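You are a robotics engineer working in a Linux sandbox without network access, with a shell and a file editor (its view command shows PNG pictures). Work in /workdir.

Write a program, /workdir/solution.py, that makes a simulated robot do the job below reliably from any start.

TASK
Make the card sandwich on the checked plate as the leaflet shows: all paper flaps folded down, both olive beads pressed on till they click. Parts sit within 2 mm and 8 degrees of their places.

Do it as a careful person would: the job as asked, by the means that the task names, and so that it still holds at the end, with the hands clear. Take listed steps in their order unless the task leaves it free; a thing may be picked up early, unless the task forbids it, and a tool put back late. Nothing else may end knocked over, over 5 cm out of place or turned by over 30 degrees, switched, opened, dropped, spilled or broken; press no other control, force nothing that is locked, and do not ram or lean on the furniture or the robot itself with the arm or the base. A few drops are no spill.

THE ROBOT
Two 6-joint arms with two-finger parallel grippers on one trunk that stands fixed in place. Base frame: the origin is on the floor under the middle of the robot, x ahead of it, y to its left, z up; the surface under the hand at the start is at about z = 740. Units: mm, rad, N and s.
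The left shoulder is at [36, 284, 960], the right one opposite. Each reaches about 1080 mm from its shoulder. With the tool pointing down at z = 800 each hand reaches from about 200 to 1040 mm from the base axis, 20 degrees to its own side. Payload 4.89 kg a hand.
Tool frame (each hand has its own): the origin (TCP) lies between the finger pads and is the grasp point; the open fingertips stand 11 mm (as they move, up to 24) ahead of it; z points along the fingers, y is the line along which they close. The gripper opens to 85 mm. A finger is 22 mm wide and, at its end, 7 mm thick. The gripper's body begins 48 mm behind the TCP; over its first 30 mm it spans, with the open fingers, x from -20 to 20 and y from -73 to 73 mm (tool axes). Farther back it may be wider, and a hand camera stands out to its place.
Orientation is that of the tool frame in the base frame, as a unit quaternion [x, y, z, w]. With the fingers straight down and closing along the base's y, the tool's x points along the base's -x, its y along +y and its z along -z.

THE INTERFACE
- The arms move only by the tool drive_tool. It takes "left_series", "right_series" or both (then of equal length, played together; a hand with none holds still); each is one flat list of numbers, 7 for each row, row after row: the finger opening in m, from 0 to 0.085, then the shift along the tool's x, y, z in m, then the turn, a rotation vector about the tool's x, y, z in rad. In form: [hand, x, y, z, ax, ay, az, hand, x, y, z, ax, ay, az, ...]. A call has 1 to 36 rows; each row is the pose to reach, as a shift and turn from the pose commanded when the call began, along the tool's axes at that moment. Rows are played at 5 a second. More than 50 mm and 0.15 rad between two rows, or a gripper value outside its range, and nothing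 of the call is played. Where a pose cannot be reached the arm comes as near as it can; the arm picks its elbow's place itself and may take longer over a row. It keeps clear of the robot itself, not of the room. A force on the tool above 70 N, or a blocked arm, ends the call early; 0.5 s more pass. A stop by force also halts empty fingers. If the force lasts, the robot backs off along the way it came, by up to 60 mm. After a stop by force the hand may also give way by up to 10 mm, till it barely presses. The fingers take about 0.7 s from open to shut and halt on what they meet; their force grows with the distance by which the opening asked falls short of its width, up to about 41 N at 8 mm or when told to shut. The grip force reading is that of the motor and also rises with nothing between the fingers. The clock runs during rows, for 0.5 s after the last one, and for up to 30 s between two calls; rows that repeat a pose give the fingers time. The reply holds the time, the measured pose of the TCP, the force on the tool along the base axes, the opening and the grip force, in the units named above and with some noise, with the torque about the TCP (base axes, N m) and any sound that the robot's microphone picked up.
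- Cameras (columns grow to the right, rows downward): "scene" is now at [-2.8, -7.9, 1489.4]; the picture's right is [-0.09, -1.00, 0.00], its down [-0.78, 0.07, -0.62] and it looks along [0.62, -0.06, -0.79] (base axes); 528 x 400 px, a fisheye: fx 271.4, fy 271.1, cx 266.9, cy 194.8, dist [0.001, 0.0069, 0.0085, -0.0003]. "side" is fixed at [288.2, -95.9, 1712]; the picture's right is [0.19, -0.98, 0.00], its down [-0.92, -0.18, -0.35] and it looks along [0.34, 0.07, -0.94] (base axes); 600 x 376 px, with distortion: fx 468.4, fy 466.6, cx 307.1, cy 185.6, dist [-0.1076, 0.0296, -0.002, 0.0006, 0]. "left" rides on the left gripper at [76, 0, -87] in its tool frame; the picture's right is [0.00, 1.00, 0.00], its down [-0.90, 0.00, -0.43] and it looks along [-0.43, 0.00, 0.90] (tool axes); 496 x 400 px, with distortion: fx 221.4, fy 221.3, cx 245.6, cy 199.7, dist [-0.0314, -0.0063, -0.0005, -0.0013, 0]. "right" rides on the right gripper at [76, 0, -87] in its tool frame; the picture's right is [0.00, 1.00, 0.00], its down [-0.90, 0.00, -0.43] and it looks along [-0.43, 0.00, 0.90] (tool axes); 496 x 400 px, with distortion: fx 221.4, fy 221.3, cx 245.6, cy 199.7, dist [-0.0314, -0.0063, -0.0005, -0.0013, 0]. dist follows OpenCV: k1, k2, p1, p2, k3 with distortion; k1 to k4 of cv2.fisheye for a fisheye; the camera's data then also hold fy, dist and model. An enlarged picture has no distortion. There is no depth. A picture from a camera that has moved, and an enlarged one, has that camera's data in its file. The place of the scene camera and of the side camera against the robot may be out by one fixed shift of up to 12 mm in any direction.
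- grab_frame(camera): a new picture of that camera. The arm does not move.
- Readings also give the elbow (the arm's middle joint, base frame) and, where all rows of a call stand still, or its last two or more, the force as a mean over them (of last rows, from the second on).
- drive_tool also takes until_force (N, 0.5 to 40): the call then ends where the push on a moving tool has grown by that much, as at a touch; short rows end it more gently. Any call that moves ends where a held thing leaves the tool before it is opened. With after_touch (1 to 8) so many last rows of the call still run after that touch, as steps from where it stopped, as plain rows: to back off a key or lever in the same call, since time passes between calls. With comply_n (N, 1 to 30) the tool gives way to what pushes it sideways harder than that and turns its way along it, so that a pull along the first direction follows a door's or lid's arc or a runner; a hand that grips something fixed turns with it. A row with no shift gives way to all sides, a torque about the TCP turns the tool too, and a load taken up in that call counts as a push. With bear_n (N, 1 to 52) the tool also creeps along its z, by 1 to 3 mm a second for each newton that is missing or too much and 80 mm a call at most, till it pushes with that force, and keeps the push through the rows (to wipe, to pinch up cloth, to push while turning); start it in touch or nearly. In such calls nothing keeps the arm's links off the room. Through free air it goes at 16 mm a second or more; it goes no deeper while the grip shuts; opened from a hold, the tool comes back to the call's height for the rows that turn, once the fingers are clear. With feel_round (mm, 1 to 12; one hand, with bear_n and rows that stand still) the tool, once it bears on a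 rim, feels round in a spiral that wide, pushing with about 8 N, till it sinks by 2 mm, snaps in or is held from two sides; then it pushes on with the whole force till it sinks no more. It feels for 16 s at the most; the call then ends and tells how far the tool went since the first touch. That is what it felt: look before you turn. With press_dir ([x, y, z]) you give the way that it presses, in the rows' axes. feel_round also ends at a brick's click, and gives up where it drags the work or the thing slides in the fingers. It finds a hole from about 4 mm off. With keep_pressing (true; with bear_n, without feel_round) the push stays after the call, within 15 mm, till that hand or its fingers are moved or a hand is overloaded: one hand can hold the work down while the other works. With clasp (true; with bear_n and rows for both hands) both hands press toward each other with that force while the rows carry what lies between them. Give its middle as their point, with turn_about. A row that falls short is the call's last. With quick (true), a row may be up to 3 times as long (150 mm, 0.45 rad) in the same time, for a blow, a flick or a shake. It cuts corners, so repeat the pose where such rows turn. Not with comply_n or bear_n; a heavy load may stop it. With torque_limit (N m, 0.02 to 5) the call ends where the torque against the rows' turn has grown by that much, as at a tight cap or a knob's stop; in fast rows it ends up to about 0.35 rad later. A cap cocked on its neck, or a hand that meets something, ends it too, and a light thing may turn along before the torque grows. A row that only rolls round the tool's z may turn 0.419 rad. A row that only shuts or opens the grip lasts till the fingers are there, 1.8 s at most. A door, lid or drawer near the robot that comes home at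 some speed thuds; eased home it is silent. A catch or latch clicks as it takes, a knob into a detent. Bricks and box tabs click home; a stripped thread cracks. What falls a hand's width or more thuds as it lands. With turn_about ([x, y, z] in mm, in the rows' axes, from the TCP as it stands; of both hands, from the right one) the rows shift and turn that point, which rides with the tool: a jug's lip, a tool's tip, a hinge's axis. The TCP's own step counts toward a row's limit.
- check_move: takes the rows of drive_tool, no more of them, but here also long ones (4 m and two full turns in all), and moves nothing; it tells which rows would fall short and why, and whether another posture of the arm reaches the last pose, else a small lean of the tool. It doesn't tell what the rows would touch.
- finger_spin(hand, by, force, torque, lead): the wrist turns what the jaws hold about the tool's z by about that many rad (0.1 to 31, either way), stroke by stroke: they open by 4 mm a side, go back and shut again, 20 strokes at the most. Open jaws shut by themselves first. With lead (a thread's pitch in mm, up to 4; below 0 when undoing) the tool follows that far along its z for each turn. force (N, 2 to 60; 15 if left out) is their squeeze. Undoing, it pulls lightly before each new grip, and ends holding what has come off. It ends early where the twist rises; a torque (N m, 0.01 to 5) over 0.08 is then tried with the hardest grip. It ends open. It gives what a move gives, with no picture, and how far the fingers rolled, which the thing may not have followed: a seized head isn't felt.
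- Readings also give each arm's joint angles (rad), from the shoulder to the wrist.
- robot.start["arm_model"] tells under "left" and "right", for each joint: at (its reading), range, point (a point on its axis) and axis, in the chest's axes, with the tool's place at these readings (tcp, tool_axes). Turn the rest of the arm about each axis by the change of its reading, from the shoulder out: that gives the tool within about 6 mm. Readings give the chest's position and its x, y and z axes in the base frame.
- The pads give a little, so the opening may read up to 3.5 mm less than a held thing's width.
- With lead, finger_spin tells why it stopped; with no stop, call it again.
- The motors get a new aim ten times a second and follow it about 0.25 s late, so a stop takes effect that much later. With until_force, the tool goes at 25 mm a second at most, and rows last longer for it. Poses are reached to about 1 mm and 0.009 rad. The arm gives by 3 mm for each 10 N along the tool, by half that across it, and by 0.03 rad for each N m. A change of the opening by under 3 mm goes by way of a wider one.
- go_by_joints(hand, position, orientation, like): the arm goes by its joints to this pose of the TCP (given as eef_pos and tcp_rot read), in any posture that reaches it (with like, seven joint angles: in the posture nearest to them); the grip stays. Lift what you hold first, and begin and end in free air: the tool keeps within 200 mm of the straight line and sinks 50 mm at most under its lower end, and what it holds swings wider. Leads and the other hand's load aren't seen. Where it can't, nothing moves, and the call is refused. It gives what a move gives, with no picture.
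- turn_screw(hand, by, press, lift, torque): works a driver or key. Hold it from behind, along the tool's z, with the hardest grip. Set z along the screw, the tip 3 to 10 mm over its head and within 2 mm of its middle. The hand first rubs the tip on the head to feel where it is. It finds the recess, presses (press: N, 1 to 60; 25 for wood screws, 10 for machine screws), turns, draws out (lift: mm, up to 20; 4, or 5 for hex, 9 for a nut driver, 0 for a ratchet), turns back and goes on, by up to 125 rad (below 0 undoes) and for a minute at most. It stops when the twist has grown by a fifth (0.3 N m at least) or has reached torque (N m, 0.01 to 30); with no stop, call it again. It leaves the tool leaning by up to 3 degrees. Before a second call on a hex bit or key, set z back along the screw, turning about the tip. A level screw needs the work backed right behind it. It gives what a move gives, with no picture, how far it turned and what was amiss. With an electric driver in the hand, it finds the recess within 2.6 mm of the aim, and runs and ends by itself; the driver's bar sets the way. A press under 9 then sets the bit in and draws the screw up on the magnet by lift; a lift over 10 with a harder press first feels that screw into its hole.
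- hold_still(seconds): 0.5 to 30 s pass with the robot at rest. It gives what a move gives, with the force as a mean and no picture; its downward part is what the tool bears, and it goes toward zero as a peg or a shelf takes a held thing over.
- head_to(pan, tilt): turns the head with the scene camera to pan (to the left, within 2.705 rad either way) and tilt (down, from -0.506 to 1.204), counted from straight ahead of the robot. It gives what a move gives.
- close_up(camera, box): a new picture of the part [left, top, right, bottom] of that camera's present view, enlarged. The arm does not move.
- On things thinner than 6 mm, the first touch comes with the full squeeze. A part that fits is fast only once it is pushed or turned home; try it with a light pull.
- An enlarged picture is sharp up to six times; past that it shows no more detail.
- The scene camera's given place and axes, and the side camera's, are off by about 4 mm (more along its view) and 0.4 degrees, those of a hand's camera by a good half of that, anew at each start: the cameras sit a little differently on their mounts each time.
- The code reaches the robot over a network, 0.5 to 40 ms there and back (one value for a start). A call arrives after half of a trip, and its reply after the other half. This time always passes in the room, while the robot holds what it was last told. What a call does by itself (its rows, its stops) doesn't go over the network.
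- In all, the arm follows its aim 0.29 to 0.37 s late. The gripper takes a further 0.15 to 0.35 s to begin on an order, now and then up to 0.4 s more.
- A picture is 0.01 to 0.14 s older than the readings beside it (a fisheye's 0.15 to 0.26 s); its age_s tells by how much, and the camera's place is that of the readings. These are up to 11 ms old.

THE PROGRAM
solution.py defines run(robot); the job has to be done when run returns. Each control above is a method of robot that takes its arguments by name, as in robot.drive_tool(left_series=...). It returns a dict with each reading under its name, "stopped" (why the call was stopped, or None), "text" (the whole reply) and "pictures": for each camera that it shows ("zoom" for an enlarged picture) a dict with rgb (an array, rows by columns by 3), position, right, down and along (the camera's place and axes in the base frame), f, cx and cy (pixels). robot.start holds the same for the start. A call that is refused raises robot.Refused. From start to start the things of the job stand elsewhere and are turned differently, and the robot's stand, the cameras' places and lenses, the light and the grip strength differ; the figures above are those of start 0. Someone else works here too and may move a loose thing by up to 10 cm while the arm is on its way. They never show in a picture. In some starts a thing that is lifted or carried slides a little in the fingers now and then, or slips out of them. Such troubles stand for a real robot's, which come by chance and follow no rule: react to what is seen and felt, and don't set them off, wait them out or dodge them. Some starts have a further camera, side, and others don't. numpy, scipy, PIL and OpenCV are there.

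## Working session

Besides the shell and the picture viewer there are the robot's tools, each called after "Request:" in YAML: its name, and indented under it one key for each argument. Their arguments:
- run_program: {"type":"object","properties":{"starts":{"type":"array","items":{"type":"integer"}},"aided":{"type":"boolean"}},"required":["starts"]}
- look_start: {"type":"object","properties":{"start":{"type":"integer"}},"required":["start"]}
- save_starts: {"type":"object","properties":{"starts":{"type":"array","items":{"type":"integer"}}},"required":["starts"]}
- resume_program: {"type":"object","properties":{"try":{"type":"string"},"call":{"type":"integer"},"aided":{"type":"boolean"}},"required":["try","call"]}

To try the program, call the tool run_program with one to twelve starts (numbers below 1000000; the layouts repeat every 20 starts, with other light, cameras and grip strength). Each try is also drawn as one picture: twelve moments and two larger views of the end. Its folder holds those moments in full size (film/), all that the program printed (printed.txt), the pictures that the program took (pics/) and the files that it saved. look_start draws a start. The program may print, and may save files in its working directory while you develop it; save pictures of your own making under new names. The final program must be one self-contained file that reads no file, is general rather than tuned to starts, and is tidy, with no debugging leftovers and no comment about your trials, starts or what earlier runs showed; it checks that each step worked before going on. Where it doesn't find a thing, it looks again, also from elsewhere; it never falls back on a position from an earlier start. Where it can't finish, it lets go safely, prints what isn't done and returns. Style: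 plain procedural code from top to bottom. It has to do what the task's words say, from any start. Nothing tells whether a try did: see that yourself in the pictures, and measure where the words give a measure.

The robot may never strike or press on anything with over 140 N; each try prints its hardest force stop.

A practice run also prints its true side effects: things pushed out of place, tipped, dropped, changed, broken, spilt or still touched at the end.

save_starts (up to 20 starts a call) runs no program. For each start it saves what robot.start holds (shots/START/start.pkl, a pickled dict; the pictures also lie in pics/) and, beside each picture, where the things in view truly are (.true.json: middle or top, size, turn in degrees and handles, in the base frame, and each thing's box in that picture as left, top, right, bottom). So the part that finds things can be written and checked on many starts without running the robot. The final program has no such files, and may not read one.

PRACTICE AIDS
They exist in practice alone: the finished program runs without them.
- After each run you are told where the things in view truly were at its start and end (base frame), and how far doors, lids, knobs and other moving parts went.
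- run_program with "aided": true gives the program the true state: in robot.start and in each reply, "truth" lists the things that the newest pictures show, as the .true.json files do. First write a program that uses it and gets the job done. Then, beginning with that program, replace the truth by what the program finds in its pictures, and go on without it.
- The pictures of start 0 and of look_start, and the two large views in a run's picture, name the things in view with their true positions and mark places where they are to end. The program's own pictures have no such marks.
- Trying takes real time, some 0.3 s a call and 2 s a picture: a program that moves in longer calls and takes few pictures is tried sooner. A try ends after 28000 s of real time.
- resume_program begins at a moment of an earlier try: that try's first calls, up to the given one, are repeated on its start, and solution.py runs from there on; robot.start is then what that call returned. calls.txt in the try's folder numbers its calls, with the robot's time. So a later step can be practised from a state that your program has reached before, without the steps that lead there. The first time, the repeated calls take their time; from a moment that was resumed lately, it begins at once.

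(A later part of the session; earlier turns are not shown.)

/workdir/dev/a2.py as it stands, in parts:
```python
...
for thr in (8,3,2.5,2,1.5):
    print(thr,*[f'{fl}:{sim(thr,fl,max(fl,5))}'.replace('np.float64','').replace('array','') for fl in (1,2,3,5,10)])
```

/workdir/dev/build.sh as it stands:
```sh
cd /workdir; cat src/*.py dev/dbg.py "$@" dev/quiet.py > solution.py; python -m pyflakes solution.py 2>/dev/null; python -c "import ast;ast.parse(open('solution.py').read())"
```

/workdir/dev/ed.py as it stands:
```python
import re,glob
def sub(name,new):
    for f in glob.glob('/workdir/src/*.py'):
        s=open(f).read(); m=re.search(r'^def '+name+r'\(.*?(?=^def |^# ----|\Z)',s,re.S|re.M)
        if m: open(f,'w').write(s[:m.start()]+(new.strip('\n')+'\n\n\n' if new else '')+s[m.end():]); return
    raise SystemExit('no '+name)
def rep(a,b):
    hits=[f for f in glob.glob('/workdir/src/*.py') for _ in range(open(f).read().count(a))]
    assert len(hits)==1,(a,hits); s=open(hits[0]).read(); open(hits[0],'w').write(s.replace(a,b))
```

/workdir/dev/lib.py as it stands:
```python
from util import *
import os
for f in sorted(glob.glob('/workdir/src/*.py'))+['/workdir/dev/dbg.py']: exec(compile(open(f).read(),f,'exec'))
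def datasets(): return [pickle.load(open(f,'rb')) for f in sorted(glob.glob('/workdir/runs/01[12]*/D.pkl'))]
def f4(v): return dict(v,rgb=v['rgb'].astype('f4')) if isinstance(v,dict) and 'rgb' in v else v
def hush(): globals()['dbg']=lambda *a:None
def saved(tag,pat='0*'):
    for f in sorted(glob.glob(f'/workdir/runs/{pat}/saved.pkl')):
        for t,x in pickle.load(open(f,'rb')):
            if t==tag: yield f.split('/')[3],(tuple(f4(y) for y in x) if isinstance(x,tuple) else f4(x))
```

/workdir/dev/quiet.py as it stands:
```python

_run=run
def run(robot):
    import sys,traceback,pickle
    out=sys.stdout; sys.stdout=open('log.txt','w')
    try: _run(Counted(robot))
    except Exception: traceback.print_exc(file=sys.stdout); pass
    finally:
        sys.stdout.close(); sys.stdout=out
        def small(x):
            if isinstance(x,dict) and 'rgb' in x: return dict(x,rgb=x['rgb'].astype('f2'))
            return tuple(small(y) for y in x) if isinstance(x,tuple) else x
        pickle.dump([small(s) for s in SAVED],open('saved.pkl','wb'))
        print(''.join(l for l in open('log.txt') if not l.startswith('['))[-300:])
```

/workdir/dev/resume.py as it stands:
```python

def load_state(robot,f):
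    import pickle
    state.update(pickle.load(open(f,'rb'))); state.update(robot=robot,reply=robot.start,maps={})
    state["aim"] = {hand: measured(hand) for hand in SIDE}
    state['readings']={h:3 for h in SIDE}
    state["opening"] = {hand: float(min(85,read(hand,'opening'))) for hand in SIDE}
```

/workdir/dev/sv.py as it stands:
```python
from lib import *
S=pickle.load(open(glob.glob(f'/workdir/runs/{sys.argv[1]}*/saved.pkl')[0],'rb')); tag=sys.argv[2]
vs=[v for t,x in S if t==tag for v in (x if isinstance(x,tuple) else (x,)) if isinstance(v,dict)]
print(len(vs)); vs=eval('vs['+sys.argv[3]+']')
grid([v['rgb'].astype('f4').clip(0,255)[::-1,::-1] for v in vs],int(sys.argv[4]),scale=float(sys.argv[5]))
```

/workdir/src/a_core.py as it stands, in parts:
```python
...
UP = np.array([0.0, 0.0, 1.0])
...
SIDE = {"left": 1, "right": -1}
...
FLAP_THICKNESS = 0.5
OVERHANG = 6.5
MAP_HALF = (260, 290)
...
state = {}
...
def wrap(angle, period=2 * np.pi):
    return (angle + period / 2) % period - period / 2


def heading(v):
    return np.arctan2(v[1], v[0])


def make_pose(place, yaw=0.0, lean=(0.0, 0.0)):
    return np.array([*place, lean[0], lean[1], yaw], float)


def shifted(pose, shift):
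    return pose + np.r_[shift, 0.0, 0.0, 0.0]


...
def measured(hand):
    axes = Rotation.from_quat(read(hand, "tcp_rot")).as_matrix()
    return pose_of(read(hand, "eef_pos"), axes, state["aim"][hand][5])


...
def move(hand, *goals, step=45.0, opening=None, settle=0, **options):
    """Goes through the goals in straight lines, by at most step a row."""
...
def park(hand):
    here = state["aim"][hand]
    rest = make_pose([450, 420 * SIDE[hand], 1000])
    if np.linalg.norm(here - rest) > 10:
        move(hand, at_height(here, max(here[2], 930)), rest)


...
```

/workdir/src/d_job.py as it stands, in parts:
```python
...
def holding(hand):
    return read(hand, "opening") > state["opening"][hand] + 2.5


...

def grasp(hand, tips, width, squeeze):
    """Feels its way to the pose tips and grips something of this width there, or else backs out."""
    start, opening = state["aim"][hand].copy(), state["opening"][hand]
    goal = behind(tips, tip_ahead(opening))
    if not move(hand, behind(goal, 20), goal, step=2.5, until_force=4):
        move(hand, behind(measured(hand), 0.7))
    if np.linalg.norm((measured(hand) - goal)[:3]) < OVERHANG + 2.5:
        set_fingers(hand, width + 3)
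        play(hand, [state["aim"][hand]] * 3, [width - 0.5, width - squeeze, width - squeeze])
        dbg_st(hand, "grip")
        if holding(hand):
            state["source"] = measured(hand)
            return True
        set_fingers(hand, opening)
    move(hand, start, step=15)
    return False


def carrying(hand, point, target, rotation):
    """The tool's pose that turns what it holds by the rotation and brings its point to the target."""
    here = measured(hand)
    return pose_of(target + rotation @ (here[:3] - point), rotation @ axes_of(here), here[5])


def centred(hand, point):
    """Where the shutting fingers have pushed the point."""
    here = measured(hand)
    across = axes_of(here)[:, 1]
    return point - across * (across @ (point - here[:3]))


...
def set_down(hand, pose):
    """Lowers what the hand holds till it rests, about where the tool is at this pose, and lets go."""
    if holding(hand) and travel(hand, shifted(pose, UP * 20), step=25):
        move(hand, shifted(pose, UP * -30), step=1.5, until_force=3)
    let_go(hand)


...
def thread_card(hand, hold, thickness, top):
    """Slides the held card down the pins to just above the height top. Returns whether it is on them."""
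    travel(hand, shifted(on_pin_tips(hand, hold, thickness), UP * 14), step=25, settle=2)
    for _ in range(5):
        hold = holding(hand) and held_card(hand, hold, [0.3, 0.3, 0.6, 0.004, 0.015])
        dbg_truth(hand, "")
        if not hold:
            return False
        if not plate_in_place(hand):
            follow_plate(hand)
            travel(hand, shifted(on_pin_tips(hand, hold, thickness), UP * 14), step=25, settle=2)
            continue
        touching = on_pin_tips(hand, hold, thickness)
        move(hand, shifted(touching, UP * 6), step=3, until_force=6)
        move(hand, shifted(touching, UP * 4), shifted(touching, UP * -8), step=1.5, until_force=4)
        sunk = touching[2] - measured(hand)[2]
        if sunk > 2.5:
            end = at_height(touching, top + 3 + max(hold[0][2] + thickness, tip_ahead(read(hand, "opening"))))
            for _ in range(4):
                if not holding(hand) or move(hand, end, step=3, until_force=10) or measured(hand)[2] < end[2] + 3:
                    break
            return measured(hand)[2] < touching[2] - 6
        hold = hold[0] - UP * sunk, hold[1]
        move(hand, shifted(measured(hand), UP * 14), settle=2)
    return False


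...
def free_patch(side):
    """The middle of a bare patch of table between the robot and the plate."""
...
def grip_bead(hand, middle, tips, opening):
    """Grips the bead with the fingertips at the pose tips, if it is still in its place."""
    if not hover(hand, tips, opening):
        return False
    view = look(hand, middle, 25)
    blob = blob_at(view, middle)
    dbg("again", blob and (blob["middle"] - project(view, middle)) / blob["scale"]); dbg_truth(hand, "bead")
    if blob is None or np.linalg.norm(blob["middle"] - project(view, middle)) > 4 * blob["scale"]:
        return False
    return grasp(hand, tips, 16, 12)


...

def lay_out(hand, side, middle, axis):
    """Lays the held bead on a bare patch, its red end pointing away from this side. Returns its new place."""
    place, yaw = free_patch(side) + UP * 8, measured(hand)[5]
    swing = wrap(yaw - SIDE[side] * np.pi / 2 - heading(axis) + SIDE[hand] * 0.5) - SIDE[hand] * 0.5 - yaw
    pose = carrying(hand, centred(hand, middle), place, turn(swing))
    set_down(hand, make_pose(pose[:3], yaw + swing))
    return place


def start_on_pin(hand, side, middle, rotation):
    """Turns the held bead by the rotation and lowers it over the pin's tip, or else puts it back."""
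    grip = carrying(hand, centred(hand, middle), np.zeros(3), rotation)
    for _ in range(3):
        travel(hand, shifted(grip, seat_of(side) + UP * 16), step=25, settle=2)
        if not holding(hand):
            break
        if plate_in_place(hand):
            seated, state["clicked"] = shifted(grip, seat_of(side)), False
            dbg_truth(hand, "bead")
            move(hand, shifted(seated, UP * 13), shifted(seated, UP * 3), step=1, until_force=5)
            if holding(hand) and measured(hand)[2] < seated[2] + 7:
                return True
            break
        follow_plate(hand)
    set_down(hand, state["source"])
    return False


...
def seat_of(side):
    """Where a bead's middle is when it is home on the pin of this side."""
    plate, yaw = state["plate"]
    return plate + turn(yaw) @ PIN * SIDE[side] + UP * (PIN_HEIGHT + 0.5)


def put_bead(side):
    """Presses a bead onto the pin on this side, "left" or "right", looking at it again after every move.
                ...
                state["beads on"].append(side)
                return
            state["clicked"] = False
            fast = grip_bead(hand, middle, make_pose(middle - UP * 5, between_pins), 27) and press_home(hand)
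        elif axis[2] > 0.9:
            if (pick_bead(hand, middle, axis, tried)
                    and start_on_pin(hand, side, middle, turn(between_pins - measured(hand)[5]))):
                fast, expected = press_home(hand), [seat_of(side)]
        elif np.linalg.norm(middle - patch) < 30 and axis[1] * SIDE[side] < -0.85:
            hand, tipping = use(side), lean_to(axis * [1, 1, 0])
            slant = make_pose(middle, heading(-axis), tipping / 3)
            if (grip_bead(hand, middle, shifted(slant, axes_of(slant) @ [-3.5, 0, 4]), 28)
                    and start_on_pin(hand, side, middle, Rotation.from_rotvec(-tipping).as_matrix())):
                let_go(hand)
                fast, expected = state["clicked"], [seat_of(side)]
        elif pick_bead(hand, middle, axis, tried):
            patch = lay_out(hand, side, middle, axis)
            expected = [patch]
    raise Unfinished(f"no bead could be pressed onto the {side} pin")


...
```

Request:
run_program:
  starts: [40,41,42,43,45,46,47,48]

```text
start 40: the program ran to its end; ended at 522 s after 343 calls; force stops 0; side effects: none; picture: runs/025_start40/film.png
truly, at the start (base frame, mm): pale bread tile middle [557.0, 115.0, 767.0], turned -90.0 degrees; punched lettuce card middle [733.0, -265.0, 766.0], turned -86.0 degrees; punched ham card middle [733.0, 195.0, 766.0], turned -96.0 degrees; punched cheese card middle [733.0, -160.0, 766.0], turned -82.0 degrees; punched onion card middle [645.0, -265.0, 766.0], turned -93.0 degrees; dark bread tile middle [557.0, -185.0, 767.0], turned -90.0 degrees; punched bacon card middle [645.0, 90.0, 766.0], turned -86.0 degrees; punched tomato card middle [733.0, 90.0, 766.0], turned -96.0 degrees; punched egg card middle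 [645.0, 195.0, 766.0], turned -82.0 degrees; seeded bread tile middle [645.0, -160.0, 767.0], turned -90.0 degrees; olive bead middle [626.0, 281.0, 750.0], turned 24.0 degrees; olive bead middle [487.0, -132.0, 750.0], turned 170.0 degrees; dark bread tile right flap middle [557.0, -216.0, 775.0], turned to 67.0 degrees (shut 180.0, open 0.0); dark bread tile far flap middle [590.0, -185.0, 775.0], turned to 64.0 degrees (shut 180.0, open 0.0); blue napkin middle [644.0, -507.0, 764.0], its own corners [[699.0, -451.0, 779.0], [635.0, -461.0, 753.0], [592.0, -610.0, 773.0], [722.0, -535.0, 754.0]], 25% lying open; pale bread tile left flap middle [557.0, 146.0, 775.0], turned to 70.0 degrees (shut 180.0, open 0.0)
truly, at the end (base frame, mm): pale bread tile middle [614.0, -36.0, 769.0], turned -90.0 degrees; punched lettuce card middle [614.0, -36.0, 774.0], turned -90.0 degrees; punched ham card middle [614.0, -36.0, 777.0], turned -90.0 degrees; punched cheese card middle [614.0, -35.0, 780.0], turned -90.0 degrees; punched onion card middle [615.0, -36.0, 783.0], turned -90.0 degrees; dark bread tile middle [615.0, -36.0, 788.0], turned -90.0 degrees; punched bacon card middle [614.0, -36.0, 793.0], turned -90.0 degrees; punched tomato card middle [615.0, -36.0, 796.0], turned -90.0 degrees; punched egg card middle [614.0, -36.0, 799.0], turned -88.0 degrees; seeded bread tile middle [614.0, -36.0, 804.0], turned -89.0 degrees; olive bead middle [626.0, -47.0, 819.0], turned -22.0 degrees; olive bead middle [603.0, -25.0, 819.0], turned 124.0 degrees; blue napkin middle [644.0, -507.0, 764.0], its own corners [[699.0, -451.0, 779.0], [635.0, -461.0, 753.0], [592.0, -610.0, 773.0], [722.0, -535.0, 754.0]], 25% lying open; yellow napkin middle [730.0, 441.0, 763.0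], its own corners [[683.0, 455.0, 740.0], [653.0, 406.0, 792.0], [830.0, 419.0, 768.0], [771.0, 405.0, 740.0]], 20% lying open; dark bread tile right flap middle [615.0, -59.0, 791.0], turned to 180.0 degrees (shut 180.0, open 0.0)
truly, parts that move: dark bread tile right flap turns from 180 (shut) to 0 (open) degrees: 67 at the start, 66.9 to 180 on the way, 180 at the end; dark bread tile far flap turns from 180 (shut) to 0 (open) degrees: 64 at the start, 64 to 180 on the way, 180 at the end; pale bread tile left flap turns from 180 (shut) to 0 (open) degrees: 70 at the start, 69.9 to 180 on the way, 180 at the end; dark bread tile near flap turns from 180 (shut) to 0 (open) degrees: 60 at the start, 60 to 180 on the way, 180 at the end; pale bread tile right flap turns from 180 (shut) to 0 (open) degrees: 67 at the start, 67 to 180 on the way, 180 at the end; dark bread tile left flap turns from 180 (shut) to 0 (open) degrees: 70 at the start, 69.8 to 180 on the way, 180 at the end; pale bread tile near flap turns from 180 (shut) to 0 (open) degrees: 60 at the start, 60 to 180 on the way, 180 at the end; pale bread tile far flap turns from 180 (shut) to 0 (open) degrees: 64 at the start, 64 to 180 on the way, 180 at the end

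start 41: the program ran to its end; ended at 566 s after 409 calls; force stops 0; side effects: none; picture: runs/025_start41/film.png
truly, at the start (base frame, mm): pale bread tile middle [607.0, 115.0, 767.0], turned -90.0 degrees; punched lettuce card middle [783.0, -265.0, 766.0], turned -86.0 degrees; punched ham card middle [783.0, 195.0, 766.0], turned -96.0 degrees; punched cheese card middle [783.0, -160.0, 766.0], turned -82.0 degrees; punched onion card middle [695.0, -265.0, 766.0], turned -93.0 degrees; dark bread tile middle [607.0, -185.0, 767.0], turned -90.0 degrees; punched bacon card middle [695.0, 90.0, 766.0], turned -86.0 degrees; punched tomato card middle [783.0, 90.0, 766.0], turned -96.0 degrees; punched egg card middle [695.0, 195.0, 766.0], turned -82.0 degrees; seeded bread tile middle [695.0, -160.0, 767.0], turned -90.0 degrees; olive bead middle [542.0, -57.0, 750.0], turned -31.0 degrees; olive bead middle [821.0, -83.0, 762.0], turned -173.0 degrees; pale bread tile left flap middle [607.0, 146.0, 775.0], turned to 70.0 degrees (shut 180.0, open 0.0); pale bread tile near flap middle [574.0, 115.0, 775.0], turned to 60.0 degrees (shut 180.0, open 0.0); pale bread tile far flap middle [639.0, 115.0, 775.0], turned to 64.0 degrees (shut 180.0, open 0.0); pale bread tile right flap middle [607.0, 84.0, 775.0], turned to 67.0 degrees (shut 180.0, open 0.0)
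truly, at the end (base frame, mm): pale bread tile middle [666.0, -33.0, 769.0], turned -90.0 degrees; punched lettuce card middle [667.0, -34.0, 774.0], turned -91.0 degrees; punched ham card middle [666.0, -34.0, 777.0], turned -90.0 degrees; punched cheese card middle [667.0, -34.0, 780.0], turned -91.0 degrees; punched onion card middle [666.0, -34.0, 783.0], turned -90.0 degrees; dark bread tile middle [666.0, -34.0, 788.0], turned -90.0 degrees; punched bacon card middle [667.0, -34.0, 793.0], turned -90.0 degrees; punched tomato card middle [666.0, -34.0, 796.0], turned -90.0 degrees; punched egg card middle [667.0, -34.0, 799.0], turned -90.0 degrees; seeded bread tile middle [667.0, -34.0, 804.0], turned -91.0 degrees; olive bead middle [656.0, -23.0, 819.0], turned -75.0 degrees; olive bead middle [678.0, -45.0, 819.0], turned -174.0 degrees; blue napkin middle [694.0, -507.0, 764.0], its own corners [[749.0, -451.0, 779.0], [685.0, -461.0, 753.0], [642.0, -610.0, 773.0], [772.0, -535.0, 754.0]], 25% lying open; yellow napkin middle [780.0, 441.0, 763.0], its own corners [[733.0, 455.0, 740.0], [703.0, 406.0, 792.0], [880.0, 419.0, 768.0], [821.0, 405.0, 740.0]], 20% lying open
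truly, parts that move: pale bread tile left flap turns from 180 (shut) to 0 (open) degrees: 70 at the start, 69.9 to 180 on the way, 180 at the end; pale bread tile near flap turns from 180 (shut) to 0 (open) degrees: 60 at the start, 60 to 180 on the way, 180 at the end; pale bread tile far flap turns from 180 (shut) to 0 (open) degrees: 64 at the start, 64 to 180 on the way, 180 at the end; pale bread tile right flap turns from 180 (shut) to 0 (open) degrees: 67 at the start, 67 to 180 on the way, 180 at the end; dark bread tile right flap turns from 180 (shut) to 0 (open) degrees: 67 at the start, 66.9 to 180 on the way, 180 at the end; dark bread tile far flap turns from 180 (shut) to 0 (open) degrees: 64 at the start, 64 to 180 on the way, 180 at the end; dark bread tile near flap turns from 180 (shut) to 0 (open) degrees: 60 at the start, 60 to 180 on the way, 180 at the end; dark bread tile left flap turns from 180 (shut) to 0 (open) degrees: 70 at the start, 69.8 to 180 on the way, 180 at the end

start 42: the program ran to its end; ended at 544 s after 343 calls; force stops 0; side effects: none; picture: runs/025_start42/film.png
truly, at the start (base frame, mm): pale bread tile middle [657.0, 65.0, 767.0], turned -90.0 degrees; punched lettuce card middle [833.0, -315.0, 766.0], turned -86.0 degrees; punched ham card middle [833.0, 145.0, 766.0], turned -96.0 degrees; punched cheese card middle [833.0, -210.0, 766.0], turned -82.0 degrees; punched onion card middle [745.0, -315.0, 766.0], turned -93.0 degrees; dark bread tile middle [657.0, -235.0, 767.0], turned -90.0 degrees; punched bacon card middle [745.0, 40.0, 766.0], turned -86.0 degrees; punched tomato card middle [833.0, 40.0, 766.0], turned -96.0 degrees; punched egg card middle [745.0, 145.0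, 766.0], turned -82.0 degrees; seeded bread tile middle [745.0, -210.0, 767.0], turned -90.0 degrees; olive bead middle [888.0, 67.0, 750.0], turned 56.0 degrees; olive bead middle [807.0, -71.0, 762.0], turned 54.0 degrees; dark bread tile near flap middle [624.0, -235.0, 775.0], turned to 60.0 degrees (shut 180.0, open 0.0); dark bread tile right flap middle [657.0, -266.0, 775.0], turned to 67.0 degrees (shut 180.0, open 0.0); dark bread tile left flap middle [657.0, -205.0, 775.0], turned to 70.0 degrees (shut 180.0, open 0.0); pale bread tile left flap middle [657.0, 95.0, 775.0], turned to 70.0 degrees (shut 180.0, open 0.0)
truly, at the end (base frame, mm): pale bread tile middle [715.0, -85.0, 769.0], turned -89.0 degrees; punched lettuce card middle [715.0, -85.0, 774.0], turned -89.0 degrees; punched ham card middle [715.0, -85.0, 777.0], turned -89.0 degrees; punched cheese card middle [715.0, -85.0, 780.0], turned -89.0 degrees; punched onion card middle [715.0, -85.0, 783.0], turned -89.0 degrees; dark bread tile middle [715.0, -85.0, 788.0], turned -89.0 degrees; punched bacon card middle [715.0, -85.0, 793.0], turned -89.0 degrees; punched tomato card middle [715.0, -85.0, 796.0], turned -89.0 degrees; punched egg card middle [714.0, -85.0, 799.0], turned -89.0 degrees; seeded bread tile middle [715.0, -85.0, 804.0], turned -89.0 degrees; olive bead middle [726.0, -96.0, 819.0], turned 12.0 degrees; olive bead middle [704.0, -74.0, 819.0], turned 12.0 degrees; blue napkin middle [744.0, -558.0, 764.0], its own corners [[799.0, -501.0, 779.0], [735.0, -511.0, 753.0], [692.0, -660.0, 773.0], [822.0, -585.0, 754.0]], 25% lying open; yellow napkin middle [831.0, 390.0, 763.0], its own corners [[783.0, 405.0, 740.0], [753.0, 356.0, 792.0], [930.0, 369.0, 768.0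], [871.0, 355.0, 740.0]], 20% lying open
truly, parts that move: dark bread tile near flap turns from 180 (shut) to 0 (open) degrees: 60 at the start, 60 to 180 on the way, 180 at the end; dark bread tile right flap turns from 180 (shut) to 0 (open) degrees: 67 at the start, 66.9 to 180 on the way, 180 at the end; dark bread tile left flap turns from 180 (shut) to 0 (open) degrees: 70 at the start, 69.8 to 180 on the way, 180 at the end; pale bread tile left flap turns from 180 (shut) to 0 (open) degrees: 70 at the start, 69.9 to 180 on the way, 180 at the end; dark bread tile far flap turns from 180 (shut) to 0 (open) degrees: 64 at the start, 64 to 180 on the way, 180 at the end; pale bread tile right flap turns from 180 (shut) to 0 (open) degrees: 67 at the start, 67 to 180 on the way, 180 at the end; pale bread tile far flap turns from 180 (shut) to 0 (open) degrees: 64 at the start, 64 to 180 on the way, 180 at the end; pale bread tile near flap turns from 180 (shut) to 0 (open) degrees: 60 at the start, 60 to 180 on the way, 180 at the end

start 43: the program ran to its end; ended at 536 s after 344 calls; force stops 0; side effects: none; picture: runs/025_start43/film.png
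truly, at the start (base frame, mm): pale bread tile middle [507.0, 215.0, 767.0], turned -90.0 degrees; punched lettuce card middle [683.0, -165.0, 766.0], turned -86.0 degrees; punched ham card middle [683.0, 295.0, 766.0], turned -96.0 degrees; punched cheese card middle [683.0, -60.0, 766.0], turned -82.0 degrees; punched onion card middle [595.0, -165.0, 766.0], turned -93.0 degrees; dark bread tile middle [507.0, -85.0, 767.0], turned -90.0 degrees; punched bacon card middle [595.0, 190.0, 766.0], turned -86.0 degrees; punched tomato card middle [683.0, 190.0, 766.0], turned -96.0 degrees; punched egg card middle [595.0, 295.0, 766.0], turned -82.0 degrees; seeded bread tile middle [595.0, -60.0, 767.0], turned -90.0 degrees; olive bead middle [428.0, -31.0, 750.0], turned -145.0 degrees; olive bead middle [763.0, 352.0, 750.0], turned -122.0 degrees; dark bread tile far flap middle [539.0, -85.0, 775.0], turned to 64.0 degrees (shut 180.0, open 0.0); dark bread tile right flap middle [507.0, -116.0, 775.0], turned to 67.0 degrees (shut 180.0, open 0.0); dark bread tile left flap middle [507.0, -55.0, 775.0], turned to 70.0 degrees (shut 180.0, open 0.0); dark bread tile near flap middle [474.0, -85.0, 775.0], turned to 60.0 degrees (shut 180.0, open 0.0)
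truly, at the end (base frame, mm): pale bread tile middle [566.0, 64.0, 769.0], turned -89.0 degrees; punched lettuce card middle [567.0, 65.0, 774.0], turned -89.0 degrees; punched ham card middle [566.0, 65.0, 777.0], turned -89.0 degrees; punched cheese card middle [566.0, 64.0, 780.0], turned -89.0 degrees; punched onion card middle [566.0, 64.0, 783.0], turned -89.0 degrees; dark bread tile middle [566.0, 65.0, 788.0], turned -89.0 degrees; punched bacon card middle [567.0, 65.0, 793.0], turned -89.0 degrees; punched tomato card middle [566.0, 65.0, 796.0], turned -89.0 degrees; punched egg card middle [567.0, 64.0, 799.0], turned -89.0 degrees; seeded bread tile middle [567.0, 64.0, 804.0], turned -90.0 degrees; olive bead middle [555.0, 76.0, 819.0], turned 170.0 degrees; olive bead middle [577.0, 54.0, 819.0], turned 117.0 degrees; blue napkin middle [594.0, -408.0, 764.0], its own corners [[649.0, -351.0, 779.0], [585.0, -361.0, 753.0], [542.0, -510.0, 773.0], [672.0, -435.0, 754.0]], 25% lying open; yellow napkin middle [681.0, 540.0, 763.0], its own corners [[633.0, 555.0, 740.0], [603.0, 506.0, 792.0], [780.0, 519.0, 768.0], [721.0, 505.0, 740.0]], 20% lying open; dark bread tile left flap middle [566.0, 89.0, 791.0], turned to 180.0 degrees (shut 180.0, open 0.0); pale bread tile left flap middle [566.0, 88.0, 772.0], turned to 180.0 degrees (shut 180.0, open 0.0)
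truly, parts that move: dark bread tile far flap turns from 180 (shut) to 0 (open) degrees: 64 at the start, 64 to 180 on the way, 180 at the end; dark bread tile right flap turns from 180 (shut) to 0 (open) degrees: 67 at the start, 66.9 to 180 on the way, 180 at the end; dark bread tile left flap turns from 180 (shut) to 0 (open) degrees: 70 at the start, 69.8 to 180 on the way, 180 at the end; dark bread tile near flap turns from 180 (shut) to 0 (open) degrees: 60 at the start, 60 to 180 on the way, 180 at the end; pale bread tile left flap turns from 180 (shut) to 0 (open) degrees: 70 at the start, 69.9 to 180 on the way, 180 at the end; pale bread tile near flap turns from 180 (shut) to 0 (open) degrees: 60 at the start, 60 to 180 on the way, 180 at the end; pale bread tile far flap turns from 180 (shut) to 0 (open) degrees: 64 at the start, 64 to 180 on the way, 180 at the end; pale bread tile right flap turns from 180 (shut) to 0 (open) degrees: 67 at the start, 67 to 180 on the way, 180 at the end

start 45: the program ran to its end; ended at 597 s after 369 calls; force stops 0; side effects: none; picture: runs/025_start45/film.png
truly, at the start (base frame, mm): pale bread tile middle [657.0, 65.0, 767.0], turned -90.0 degrees; punched lettuce card middle [833.0, -315.0, 766.0], turned -86.0 degrees; punched ham card middle [833.0, 145.0, 766.0], turned -96.0 degrees; punched cheese card middle [833.0, -210.0, 766.0], turned -82.0 degrees; punched onion card middle [745.0, -315.0, 766.0], turned -93.0 degrees; dark bread tile middle [657.0, -235.0, 767.0], turned -90.0 degrees; punched bacon card middle [745.0, 40.0, 766.0], turned -86.0 degrees; punched tomato card middle [833.0, 40.0, 766.0], turned -96.0 degrees; punched egg card middle [745.0, 145.0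, 766.0], turned -82.0 degrees; seeded bread tile middle [745.0, -210.0, 767.0], turned -90.0 degrees; olive bead middle [568.0, -9.0, 750.0], turned -76.0 degrees; olive bead middle [575.0, -186.0, 748.0], turned -13.0 degrees; pale bread tile near flap middle [624.0, 65.0, 775.0], turned to 60.0 degrees (shut 180.0, open 0.0); pale bread tile left flap middle [657.0, 96.0, 775.0], turned to 70.0 degrees (shut 180.0, open 0.0); pale bread tile right flap middle [657.0, 35.0, 775.0], turned to 67.0 degrees (shut 180.0, open 0.0); pale bread tile far flap middle [689.0, 65.0, 775.0], turned to 64.0 degrees (shut 180.0, open 0.0)
truly, at the end (base frame, mm): pale bread tile middle [715.0, -85.0, 769.0], turned -90.0 degrees; punched lettuce card middle [715.0, -85.0, 774.0], turned -89.0 degrees; punched ham card middle [715.0, -85.0, 777.0], turned -90.0 degrees; punched cheese card middle [715.0, -85.0, 780.0], turned -90.0 degrees; punched onion card middle [715.0, -85.0, 783.0], turned -90.0 degrees; dark bread tile middle [715.0, -85.0, 788.0], turned -90.0 degrees; punched bacon card middle [715.0, -84.0, 793.0], turned -89.0 degrees; punched tomato card middle [715.0, -84.0, 796.0], turned -90.0 degrees; punched egg card middle [715.0, -85.0, 799.0], turned -90.0 degrees; seeded bread tile middle [715.0, -84.0, 804.0], turned -90.0 degrees; olive bead middle [704.0, -74.0, 819.0], turned -120.0 degrees; olive bead middle [726.0, -96.0, 819.0], turned 17.0 degrees; blue napkin middle [744.0, -557.0, 764.0], its own corners [[799.0, -501.0, 779.0], [735.0, -511.0, 753.0], [692.0, -660.0, 773.0], [822.0, -585.0, 754.0]], 25% lying open; yellow napkin middle [830.0, 391.0, 763.0], its own corners [[783.0, 405.0, 740.0], [753.0, 356.0, 792.0], [930.0, 369.0, 768.0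], [871.0, 355.0, 740.0]], 20% lying open
truly, parts that move: pale bread tile near flap turns from 180 (shut) to 0 (open) degrees: 60 at the start, 60 to 180 on the way, 180 at the end; pale bread tile left flap turns from 180 (shut) to 0 (open) degrees: 70 at the start, 69.9 to 180 on the way, 180 at the end; pale bread tile right flap turns from 180 (shut) to 0 (open) degrees: 67 at the start, 67 to 180 on the way, 180 at the end; pale bread tile far flap turns from 180 (shut) to 0 (open) degrees: 64 at the start, 64 to 180 on the way, 180 at the end; dark bread tile right flap turns from 180 (shut) to 0 (open) degrees: 67 at the start, 66.9 to 180 on the way, 180 at the end; dark bread tile near flap turns from 180 (shut) to 0 (open) degrees: 60 at the start, 60 to 180 on the way, 180 at the end; dark bread tile left flap turns from 180 (shut) to 0 (open) degrees: 70 at the start, 69.8 to 180 on the way, 180 at the end; dark bread tile far flap turns from 180 (shut) to 0 (open) degrees: 64 at the start, 64 to 180 on the way, 180 at the end

start 46: the program ran to its end; ended at 933 s after 549 calls; force stops 0; side effects: none; picture: runs/025_start46/film.png
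truly, at the start (base frame, mm): pale bread tile middle [657.0, 115.0, 767.0], turned -90.0 degrees; punched lettuce card middle [833.0, -265.0, 766.0], turned -86.0 degrees; punched ham card middle [833.0, 195.0, 766.0], turned -96.0 degrees; punched cheese card middle [833.0, -160.0, 766.0], turned -82.0 degrees; punched onion card middle [745.0, -265.0, 766.0], turned -93.0 degrees; dark bread tile middle [657.0, -185.0, 767.0], turned -90.0 degrees; punched bacon card middle [745.0, 90.0, 766.0], turned -86.0 degrees; punched tomato card middle [833.0, 90.0, 766.0], turned -96.0 degrees; punched egg card middle [745.0, 195.0, 766.0], turned -82.0 degrees; seeded bread tile middle [745.0, -160.0, 767.0], turned -90.0 degrees; olive bead middle [573.0, -148.0, 750.0], turned -47.0 degrees; olive bead middle [659.0, 193.0, 762.0], turned 49.0 degrees; pale bread tile near flap middle [624.0, 115.0, 775.0], turned to 60.0 degrees (shut 180.0, open 0.0); pale bread tile left flap middle [657.0, 146.0, 775.0], turned to 70.0 degrees (shut 180.0, open 0.0); pale bread tile right flap middle [657.0, 85.0, 775.0], turned to 67.0 degrees (shut 180.0, open 0.0); pale bread tile far flap middle [689.0, 115.0, 775.0], turned to 64.0 degrees (shut 180.0, open 0.0)
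truly, at the end (base frame, mm): 
truly, parts that move: pale bread tile near flap turns from 180 (shut) to 0 (open) degrees: 60 at the start, 60 to 180 on the way, 180 at the end; pale bread tile left flap turns from 180 (shut) to 0 (open) degrees: 70 at the start, 69.9 to 180 on the way, 180 at the end; pale bread tile right flap turns from 180 (shut) to 0 (open) degrees: 67 at the start, 67 to 180 on the way, 180 at the end; pale bread tile far flap turns from 180 (shut) to 0 (open) degrees: 64 at the start, 64 to 180 on the way, 180 at the end; dark bread tile right flap turns from 180 (shut) to 0 (open) degrees: 67 at the start, 66.9 to 180 on the way, 180 at the end; dark bread tile near flap turns from 180 (shut) to 0 (open) degrees: 60 at the start, 60 to 180 on the way, 180 at the end; dark bread tile far flap turns from 180 (shut) to 0 (open) degrees: 64 at the start, 64 to 180 on the way, 180 at the end; dark bread tile left flap turns from 180 (shut) to 0 (open) degrees: 70 at the start, 69.8 to 180 on the way, 180 at the end
Stopped: no bead could be pressed onto the right pin. Not done: right bead.

start 47: the program ran to its end; ended at 542 s after 342 calls; force stops 0; side effects: none; picture: runs/025_start47/film.png
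truly, at the start (base frame, mm): pale bread tile middle [557.0, 15.0, 767.0], turned -90.0 degrees; punched lettuce card middle [733.0, -365.0, 766.0], turned -86.0 degrees; punched ham card middle [733.0, 95.0, 766.0], turned -96.0 degrees; punched cheese card middle [733.0, -260.0, 766.0], turned -82.0 degrees; punched onion card middle [645.0, -365.0, 766.0], turned -93.0 degrees; dark bread tile middle [557.0, -285.0, 767.0], turned -90.0 degrees; punched bacon card middle [645.0, -10.0, 766.0], turned -86.0 degrees; punched tomato card middle [733.0, -10.0, 766.0], turned -96.0 degrees; punched egg card middle [645.0, 95.0, 766.0], turned -82.0 degrees; seeded bread tile middle [645.0, -260.0, 767.0], turned -90.0 degrees; olive bead middle [789.0, -185.0, 750.0], turned -112.0 degrees; olive bead middle [567.0, 81.0, 762.0], turned 97.0 degrees; pale bread tile left flap middle [557.0, 46.0, 775.0], turned to 70.0 degrees (shut 180.0, open 0.0); dark bread tile right flap middle [557.0, -316.0, 775.0], turned to 67.0 degrees (shut 180.0, open 0.0); dark bread tile near flap middle [524.0, -285.0, 775.0], turned to 60.0 degrees (shut 180.0, open 0.0); pale bread tile near flap middle [524.0, 15.0, 775.0], turned to 60.0 degrees (shut 180.0, open 0.0)
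truly, at the end (base frame, mm): pale bread tile middle [616.0, -135.0, 769.0], turned -90.0 degrees; punched lettuce card middle [616.0, -135.0, 774.0], turned -90.0 degrees; punched ham card middle [616.0, -135.0, 777.0], turned -90.0 degrees; punched cheese card middle [616.0, -135.0, 780.0], turned -90.0 degrees; punched onion card middle [616.0, -135.0, 783.0], turned -90.0 degrees; dark bread tile middle [616.0, -134.0, 788.0], turned -90.0 degrees; punched bacon card middle [616.0, -135.0, 793.0], turned -91.0 degrees; punched tomato card middle [616.0, -135.0, 796.0], turned -91.0 degrees; punched egg card middle [616.0, -135.0, 799.0], turned -90.0 degrees; seeded bread tile middle [616.0, -135.0, 804.0], turned -90.0 degrees; olive bead middle [627.0, -146.0, 819.0], turned -157.0 degrees; olive bead middle [605.0, -124.0, 819.0], turned 102.0 degrees; blue napkin middle [644.0, -607.0, 764.0], its own corners [[699.0, -551.0, 779.0], [635.0, -561.0, 753.0], [592.0, -710.0, 773.0], [722.0, -635.0, 754.0]], 25% lying open; dark bread tile right flap middle [616.0, -158.0, 791.0], turned to 180.0 degrees (shut 180.0, open 0.0); yellow napkin middle [730.0, 341.0, 763.0], its own corners [[683.0, 355.0, 740.0], [653.0, 306.0, 792.0], [830.0, 319.0, 768.0], [771.0, 305.0, 740.0]], 20% lying open; dark bread tile near flap middle [591.0, -134.0, 791.0], turned to 180.0 degrees (shut 180.0, open 0.0)
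truly, parts that move: pale bread tile left flap turns from 180 (shut) to 0 (open) degrees: 70 at the start, 69.9 to 180 on the way, 180 at the end; dark bread tile right flap turns from 180 (shut) to 0 (open) degrees: 67 at the start, 66.9 to 180 on the way, 180 at the end; dark bread tile near flap turns from 180 (shut) to 0 (open) degrees: 60 at the start, 60 to 180 on the way, 180 at the end; pale bread tile near flap turns from 180 (shut) to 0 (open) degrees: 60 at the start, 60 to 180 on the way, 180 at the end; dark bread tile far flap turns from 180 (shut) to 0 (open) degrees: 64 at the start, 64 to 180 on the way, 180 at the end; dark bread tile left flap turns from 180 (shut) to 0 (open) degrees: 70 at the start, 69.8 to 180 on the way, 180 at the end; pale bread tile right flap turns from 180 (shut) to 0 (open) degrees: 67 at the start, 67 to 180 on the way, 180 at the end; pale bread tile far flap turns from 180 (shut) to 0 (open) degrees: 64 at the start, 64 to 180 on the way, 180 at the end

start 48: the program ran to its end; ended at 528 s after 343 calls; force stops 0; side effects: none; picture: runs/025_start48/film.png
truly, at the start (base frame, mm): pale bread tile middle [607.0, 115.0, 767.0], turned -90.0 degrees; punched lettuce card middle [783.0, -265.0, 766.0], turned -86.0 degrees; punched ham card middle [783.0, 195.0, 766.0], turned -96.0 degrees; punched cheese card middle [783.0, -160.0, 766.0], turned -82.0 degrees; punched onion card middle [695.0, -265.0, 766.0], turned -93.0 degrees; dark bread tile middle [607.0, -185.0, 767.0], turned -90.0 degrees; punched bacon card middle [695.0, 90.0, 766.0], turned -86.0 degrees; punched tomato card middle [783.0, 90.0, 766.0], turned -96.0 degrees; punched egg card middle [695.0, 195.0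, 766.0], turned -82.0 degrees; seeded bread tile middle [695.0, -160.0, 767.0], turned -90.0 degrees; olive bead middle [616.0, -131.0, 762.0], turned -80.0 degrees; olive bead middle [549.0, -173.0, 750.0], turned 121.0 degrees; pale bread tile left flap middle [607.0, 145.0, 775.0], turned to 70.0 degrees (shut 180.0, open 0.0); pale bread tile far flap middle [639.0, 115.0, 775.0], turned to 64.0 degrees (shut 180.0, open 0.0); dark bread tile right flap middle [607.0, -216.0, 775.0], turned to 67.0 degrees (shut 180.0, open 0.0); pale bread tile near flap middle [574.0, 115.0, 775.0], turned to 60.0 degrees (shut 180.0, open 0.0)
truly, at the end (base frame, mm): pale bread tile middle [666.0, -35.0, 769.0], turned -90.0 degrees; punched lettuce card middle [665.0, -35.0, 774.0], turned -90.0 degrees; punched ham card middle [665.0, -35.0, 777.0], turned -90.0 degrees; punched cheese card middle [665.0, -35.0, 780.0], turned -90.0 degrees; punched onion card middle [665.0, -36.0, 783.0], turned -90.0 degrees; dark bread tile middle [665.0, -35.0, 788.0], turned -90.0 degrees; punched bacon card middle [666.0, -35.0, 793.0], turned -89.0 degrees; punched tomato card middle [665.0, -35.0, 796.0], turned -90.0 degrees; punched egg card middle [666.0, -35.0, 799.0], turned -90.0 degrees; seeded bread tile middle [666.0, -35.0, 804.0], turned -90.0 degrees; olive bead middle [676.0, -46.0, 819.0], turned -122.0 degrees; olive bead middle [654.0, -24.0, 819.0], turned 76.0 degrees; blue napkin middle [694.0, -508.0, 764.0], its own corners [[749.0, -451.0, 779.0], [685.0, -461.0, 753.0], [642.0, -610.0, 773.0], [772.0, -535.0, 754.0]], 25% lying open; yellow napkin middle [781.0, 440.0, 763.0], its own corners [[733.0, 455.0, 740.0], [703.0, 406.0, 792.0], [880.0, 419.0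, 768.0], [821.0, 405.0, 740.0]], 20% lying open
truly, parts that move: pale bread tile left flap turns from 180 (shut) to 0 (open) degrees: 70 at the start, 69.9 to 180 on the way, 180 at the end; pale bread tile far flap turns from 180 (shut) to 0 (open) degrees: 64 at the start, 64 to 180 on the way, 180 at the end; dark bread tile right flap turns from 180 (shut) to 0 (open) degrees: 67 at the start, 66.9 to 180 on the way, 180 at the end; pale bread tile near flap turns from 180 (shut) to 0 (open) degrees: 60 at the start, 60 to 180 on the way, 180 at the end; dark bread tile near flap turns from 180 (shut) to 0 (open) degrees: 60 at the start, 60 to 180 on the way, 180 at the end; dark bread tile far flap turns from 180 (shut) to 0 (open) degrees: 64 at the start, 64 to 180 on the way, 180 at the end; dark bread tile left flap turns from 180 (shut) to 0 (open) degrees: 70 at the start, 69.8 to 180 on the way, 180 at the end; pale bread tile right flap turns from 180 (shut) to 0 (open) degrees: 67 at the start, 67 to 180 on the way, 180 at the end
```

```bash
cd /workdir; python dev/sum3.py 025 900 | grep -vE "^[a-z ]+: \| \[[-0-9 ]+\] grip[0-9./]+ [0-9]+ H(\[[-01 |]+\])? H(\[[-01 |]+\])? (S4@80[0-9.]+ )?True 0.[01][0-9]*$" | grep -vE "^bead [a-z]+: grip[0-9./]+ [0-9]+ +snap +snap$"; awk '/===== bead right/{p=1} p' runs/025_start46/log.txt | grep -v "shows\|flaps\|follow\|press\|track" | sed 's/(.* hand).*//; s/np.float64//g' | cut -c1-150 | head -24; cd dev; python sv.py 025_start46 bead 4:16 4 0.55
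```

```text
## 025_start40
## 025_start41
## 025_start42
## 025_start43
ham: | [683 295 766] grip757.9/64 31 H[0 0 0|0 1] H[0 0 3|0 -1] True 0.021
## 025_start45
bead right: grip741.4/16 19 S3@741.1 grip742.8/15 20 grip815.1/16 20  snap  snap
## 025_start46
bead right: grip754.0/16 29 S@839.6 grip755.3/16 28 S3@743.2 grip743.5/16 29 S3@743.3 grip742.6/16 29 S3@742.6 grip742.6/16 29 S3@742.5 grip743.5/16 29 S3@743.9 grip743.6/15 29 S3@743.6 grip743.4/16 29 S3@743.1 grip743.0/15 29 S3@742.9 grip743.6/16 29 S3@739.1 grip743.7/16 28 S3@743.6 grip744.2/16 29 S3@744.1 grip743.3/16 29 S3@743.1 grip743.2/16 29 S3@742.9
## 025_start47
## 025_start48
dark bread: | [607 -185 770] grip756.7/60 15 H H[0 0 6|0 0] True 0.043
tomato: | [782 90 766] grip756.7/58 35 H H[0 0 -1|-9 0] True 0.013
[493] ===== bead right
[497] blob [660.06 192.82 765.28] [659.38 193.45 762.45] 0.104 [33, 33]
[497] cap [659.39 193.24 761.68] [ 0.01 -0.21  8.73] 0.013
[498] grips [(0, 0, 0.0007), (-15, 0, 0.0011), (15, 0, 0.0012), (-30, 0, 0.0014)]
[503]   call {'until_force': 8} l [659.  193.  808.8] [ 0.11 -0.   -0.11] tip 784.9 F [0.1, -0.3, -0.3] op 23.9 0.0  []
[503] again [ 0.19 -0.38]
[507]   call {'until_force': 4} l [659.4 193.1 778.4] [ 0.   -0.   -0.11] tip 754.5 F [0.2, -0.2, -1.1] op 23.9 0.0  []
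[510] grip l [659.4 193.1 778.3] [ 0.   -0.    0.34] tip 754.0 F [0.2, -0.1, 0.0] op 16.0 29.0  []
[512]   call {} l [695.   68.7 863.6] [  0.07   0.34 -23.54] tip 839.6 F [0.5, 0.4, 0.0] op 3.9 0.1 stopped in row 11 
[518] blob [659.39 193.24 761.68] [644.26 156.73 763.27] 0.096 [0, 0]
[518] bead [644.25 156.57 761.72  -0.06  -0.01  -0.99] 0.271 0.094
[520] grips [(87, 0, 0.0119), (72, 5, 0.0127), (-78, 0, 0.0132), (87, 5, 0.0137)]
[526]   call {'until_force': 8} l [644.6 156.5 809.8] [-0.08  0.08 87.41] tip 786.1 F [-0.3, -0.3, 0.7] op 27.1 0.0  []
[526] again [ 0.04 -1.79]
[530]   call {'until_force': 4} l [644.1 156.5 779.6] [-0.08  0.08 87.41] tip 755.9 F [-0.5, 0.6, -0.3] op 27.1 0.1  []
[533] grip l [644.  156.6 779.6] [-0.08  0.08 87.41] tip 755.3 F [-0.6, 0.2, 0.3] op 15.7 28.4  []
[542]   call {'until_force': 3} l [519.2 -63.9 767.5] [  0.11  -0.02 -15.06] tip 743.2 F [0.6, 0.4, 0.7] op 15.7 28.8 stopped in row 15 
[554] blob [519.37 -62.99 747.78] [519.19 -63.85 751.59] 0.287 [0, 0]
[554] bead [519.41 -63.79 749.4    0.07   0.05  -1.  ] 0.351 0.032
[556] grips [(36, 0, 0.0017), (36, 5, 0.0032), (36, -5, 0.0037), (51, 0, 0.0066)]
[562]   call {'until_force': 8} r [519.5 -64.4 797.9] [-0.14  0.07 36.  ] tip 774.1 F [0.1, -0.4, 0.6] op 26.7 0.0  []
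[562] again [0.03 0.18]
[565]   call {'until_force': 4} r [520.  -63.9 767.8] [-0.14  0.07 36.  ] tip 744.0 F [0.4, -1.1, 0.0] op 26.7 0.0  []
[568] grip r [520.  -64.  767.8] [-0.14  0.07 36.  ] tip 743.5 F [-0.2, -0.1, 1.0] op 16.1 28.6  []
32
```

View /workdir/dev/m.png

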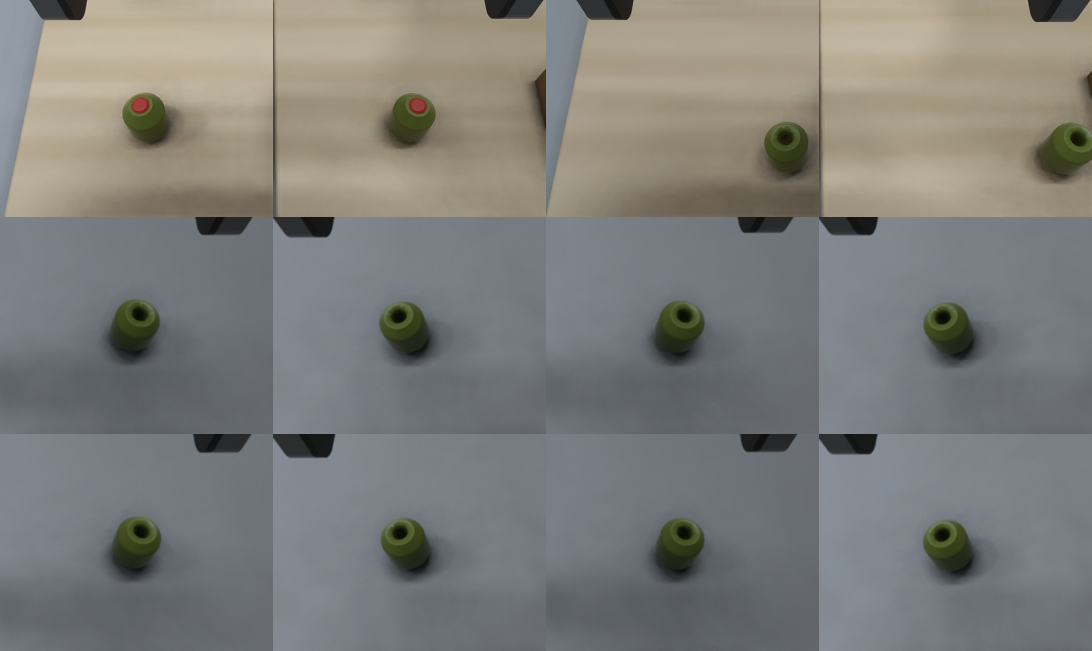

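```bash
cd /workdir; awk '/===== bead/{p=1} p' runs/025_start41/log.txt | grep -E "====|blob|bead|again" | cut -c1-120; cd dev; cat > e.py <<'E'
from ed import *
rep('OVERHANG = 6.5','OVERHANG = 8.0')
rep('def grasp(hand, tips, width, squeeze):','def grasp(hand, tips, slack, width, squeeze):')
rep('"""Feels its way to the pose tips and grips something of this width there, or else backs out."""','"""Feels its way to within slack of the pose tips and grips something of this width, or else backs out."""')
rep('< OVERHANG + 2.5:','< slack:')
rep('grasp(hand, tips, width, squeeze)','grasp(hand, tips, OVERHANG + 2.5, width, squeeze)')
rep('grasp(hand, tips, 16, 12)','grasp(hand, tips, 7, 16, 12)')
rep('top + 3 + max(hold','top + 2 + max(hold')
sub('lay_out','''
def lay_out(hand, side, middle, axis):
    """Lays the held bead on a bare patch, its red end pointing away from this side. Returns its new place.

    A bead with its red end down is set down at a slant, so that it comes to lie.
    """
    place, yaw = free_patch(side) + UP * 8, measured(hand)[5]
    pointing = heading(axis) if axis[2] > -0.9 else yaw + np.pi
    swing = wrap(yaw - SIDE[side] * np.pi / 2 - pointing + SIDE[hand] * 0.5) - SIDE[hand] * 0.5 - yaw
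    slant = SIDE[side] * axis[2] if axis[2] < -0.4 else 0.0
    pose = carrying(hand, centred(hand, middle), place, Rotation.from_euler("zx", [swing, slant]).as_matrix())
    set_down(hand, make_pose(pose[:3], yaw + swing, (slant, 0.0)))
    return place
''')
rep('axis[1] * SIDE[side] < -0.85','axis[1] * SIDE[side] < -0.9')
rep('patch = lay_out(hand, side, middle, axis)','patch = lay_out(hand, side if axis[2] > -0.9 else hand, middle, axis)')
rep('seat_of(side) + UP * 16)','seat_of(side) + UP * 22)')
rep('move(hand, shifted(seated, UP * 13), shifted','move(hand, shifted(seated, UP * 19), shifted')
rep('if holding(hand) and measured(hand)[2] < seated[2] + 7:','if holding(hand) and (state["clicked"] or measured(hand)[2] < seated[2] + 7):')
E
python e.py; grep -n "CHECKPOINT beads" ../runs/025_start46/log.txt; awk '$2>509 && $2<519' ../runs/025_start46/calls.txt
cat > t7.py <<'E'
def run(robot):
    load_state(robot,'/workdir/runs/025_start46/state_beads.pkl'); state['beads on']=['left']
    put_bead('right')
    for h in SIDE: park(h)
E
sed -i '/readings/d' resume.py; sh build.sh dev/resume.py dev/t7.py
```

```text
[442] ===== bead left
[447] blob [542.53 -47.33 764.58] [542.63 -56.62 751.32] 0.295 [29, 29]
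[454] again [-0.41 -0.25]
[480] blob [655.86 -23.94 818.08] [656.46 -22.92 821.34] 0.516 [35, 35]
[480] ===== bead right
[505] blob [816.82 -77.11 764.58] [821.2  -82.41 761.82] 0.101 [33, 33]
[511] again None
[518] blob [668.96 -47.1  764.58] [657.9  -23.59 816.68] 0.154 [62, 15]
[536] blob [721.04 -96.12 764.58] [722.57 -94.98 764.27] 0.152 [33, 33]
[542] again [-0.33  0.52]
[564] blob [678.13 -45.39 818.08] [677.91 -45.13 822.83] 0.005 [35, 35]
220:[455] CHECKPOINT beads 293
330 509.6 s drive_tool
331 512.4 s drive_tool
332 513.8 s drive_tool
333 514.9 s drive_tool
334 516.6 s drive_tool
335 516.6 s close_up
336 518.2 s drive_tool
337 518.2 s close_up
```

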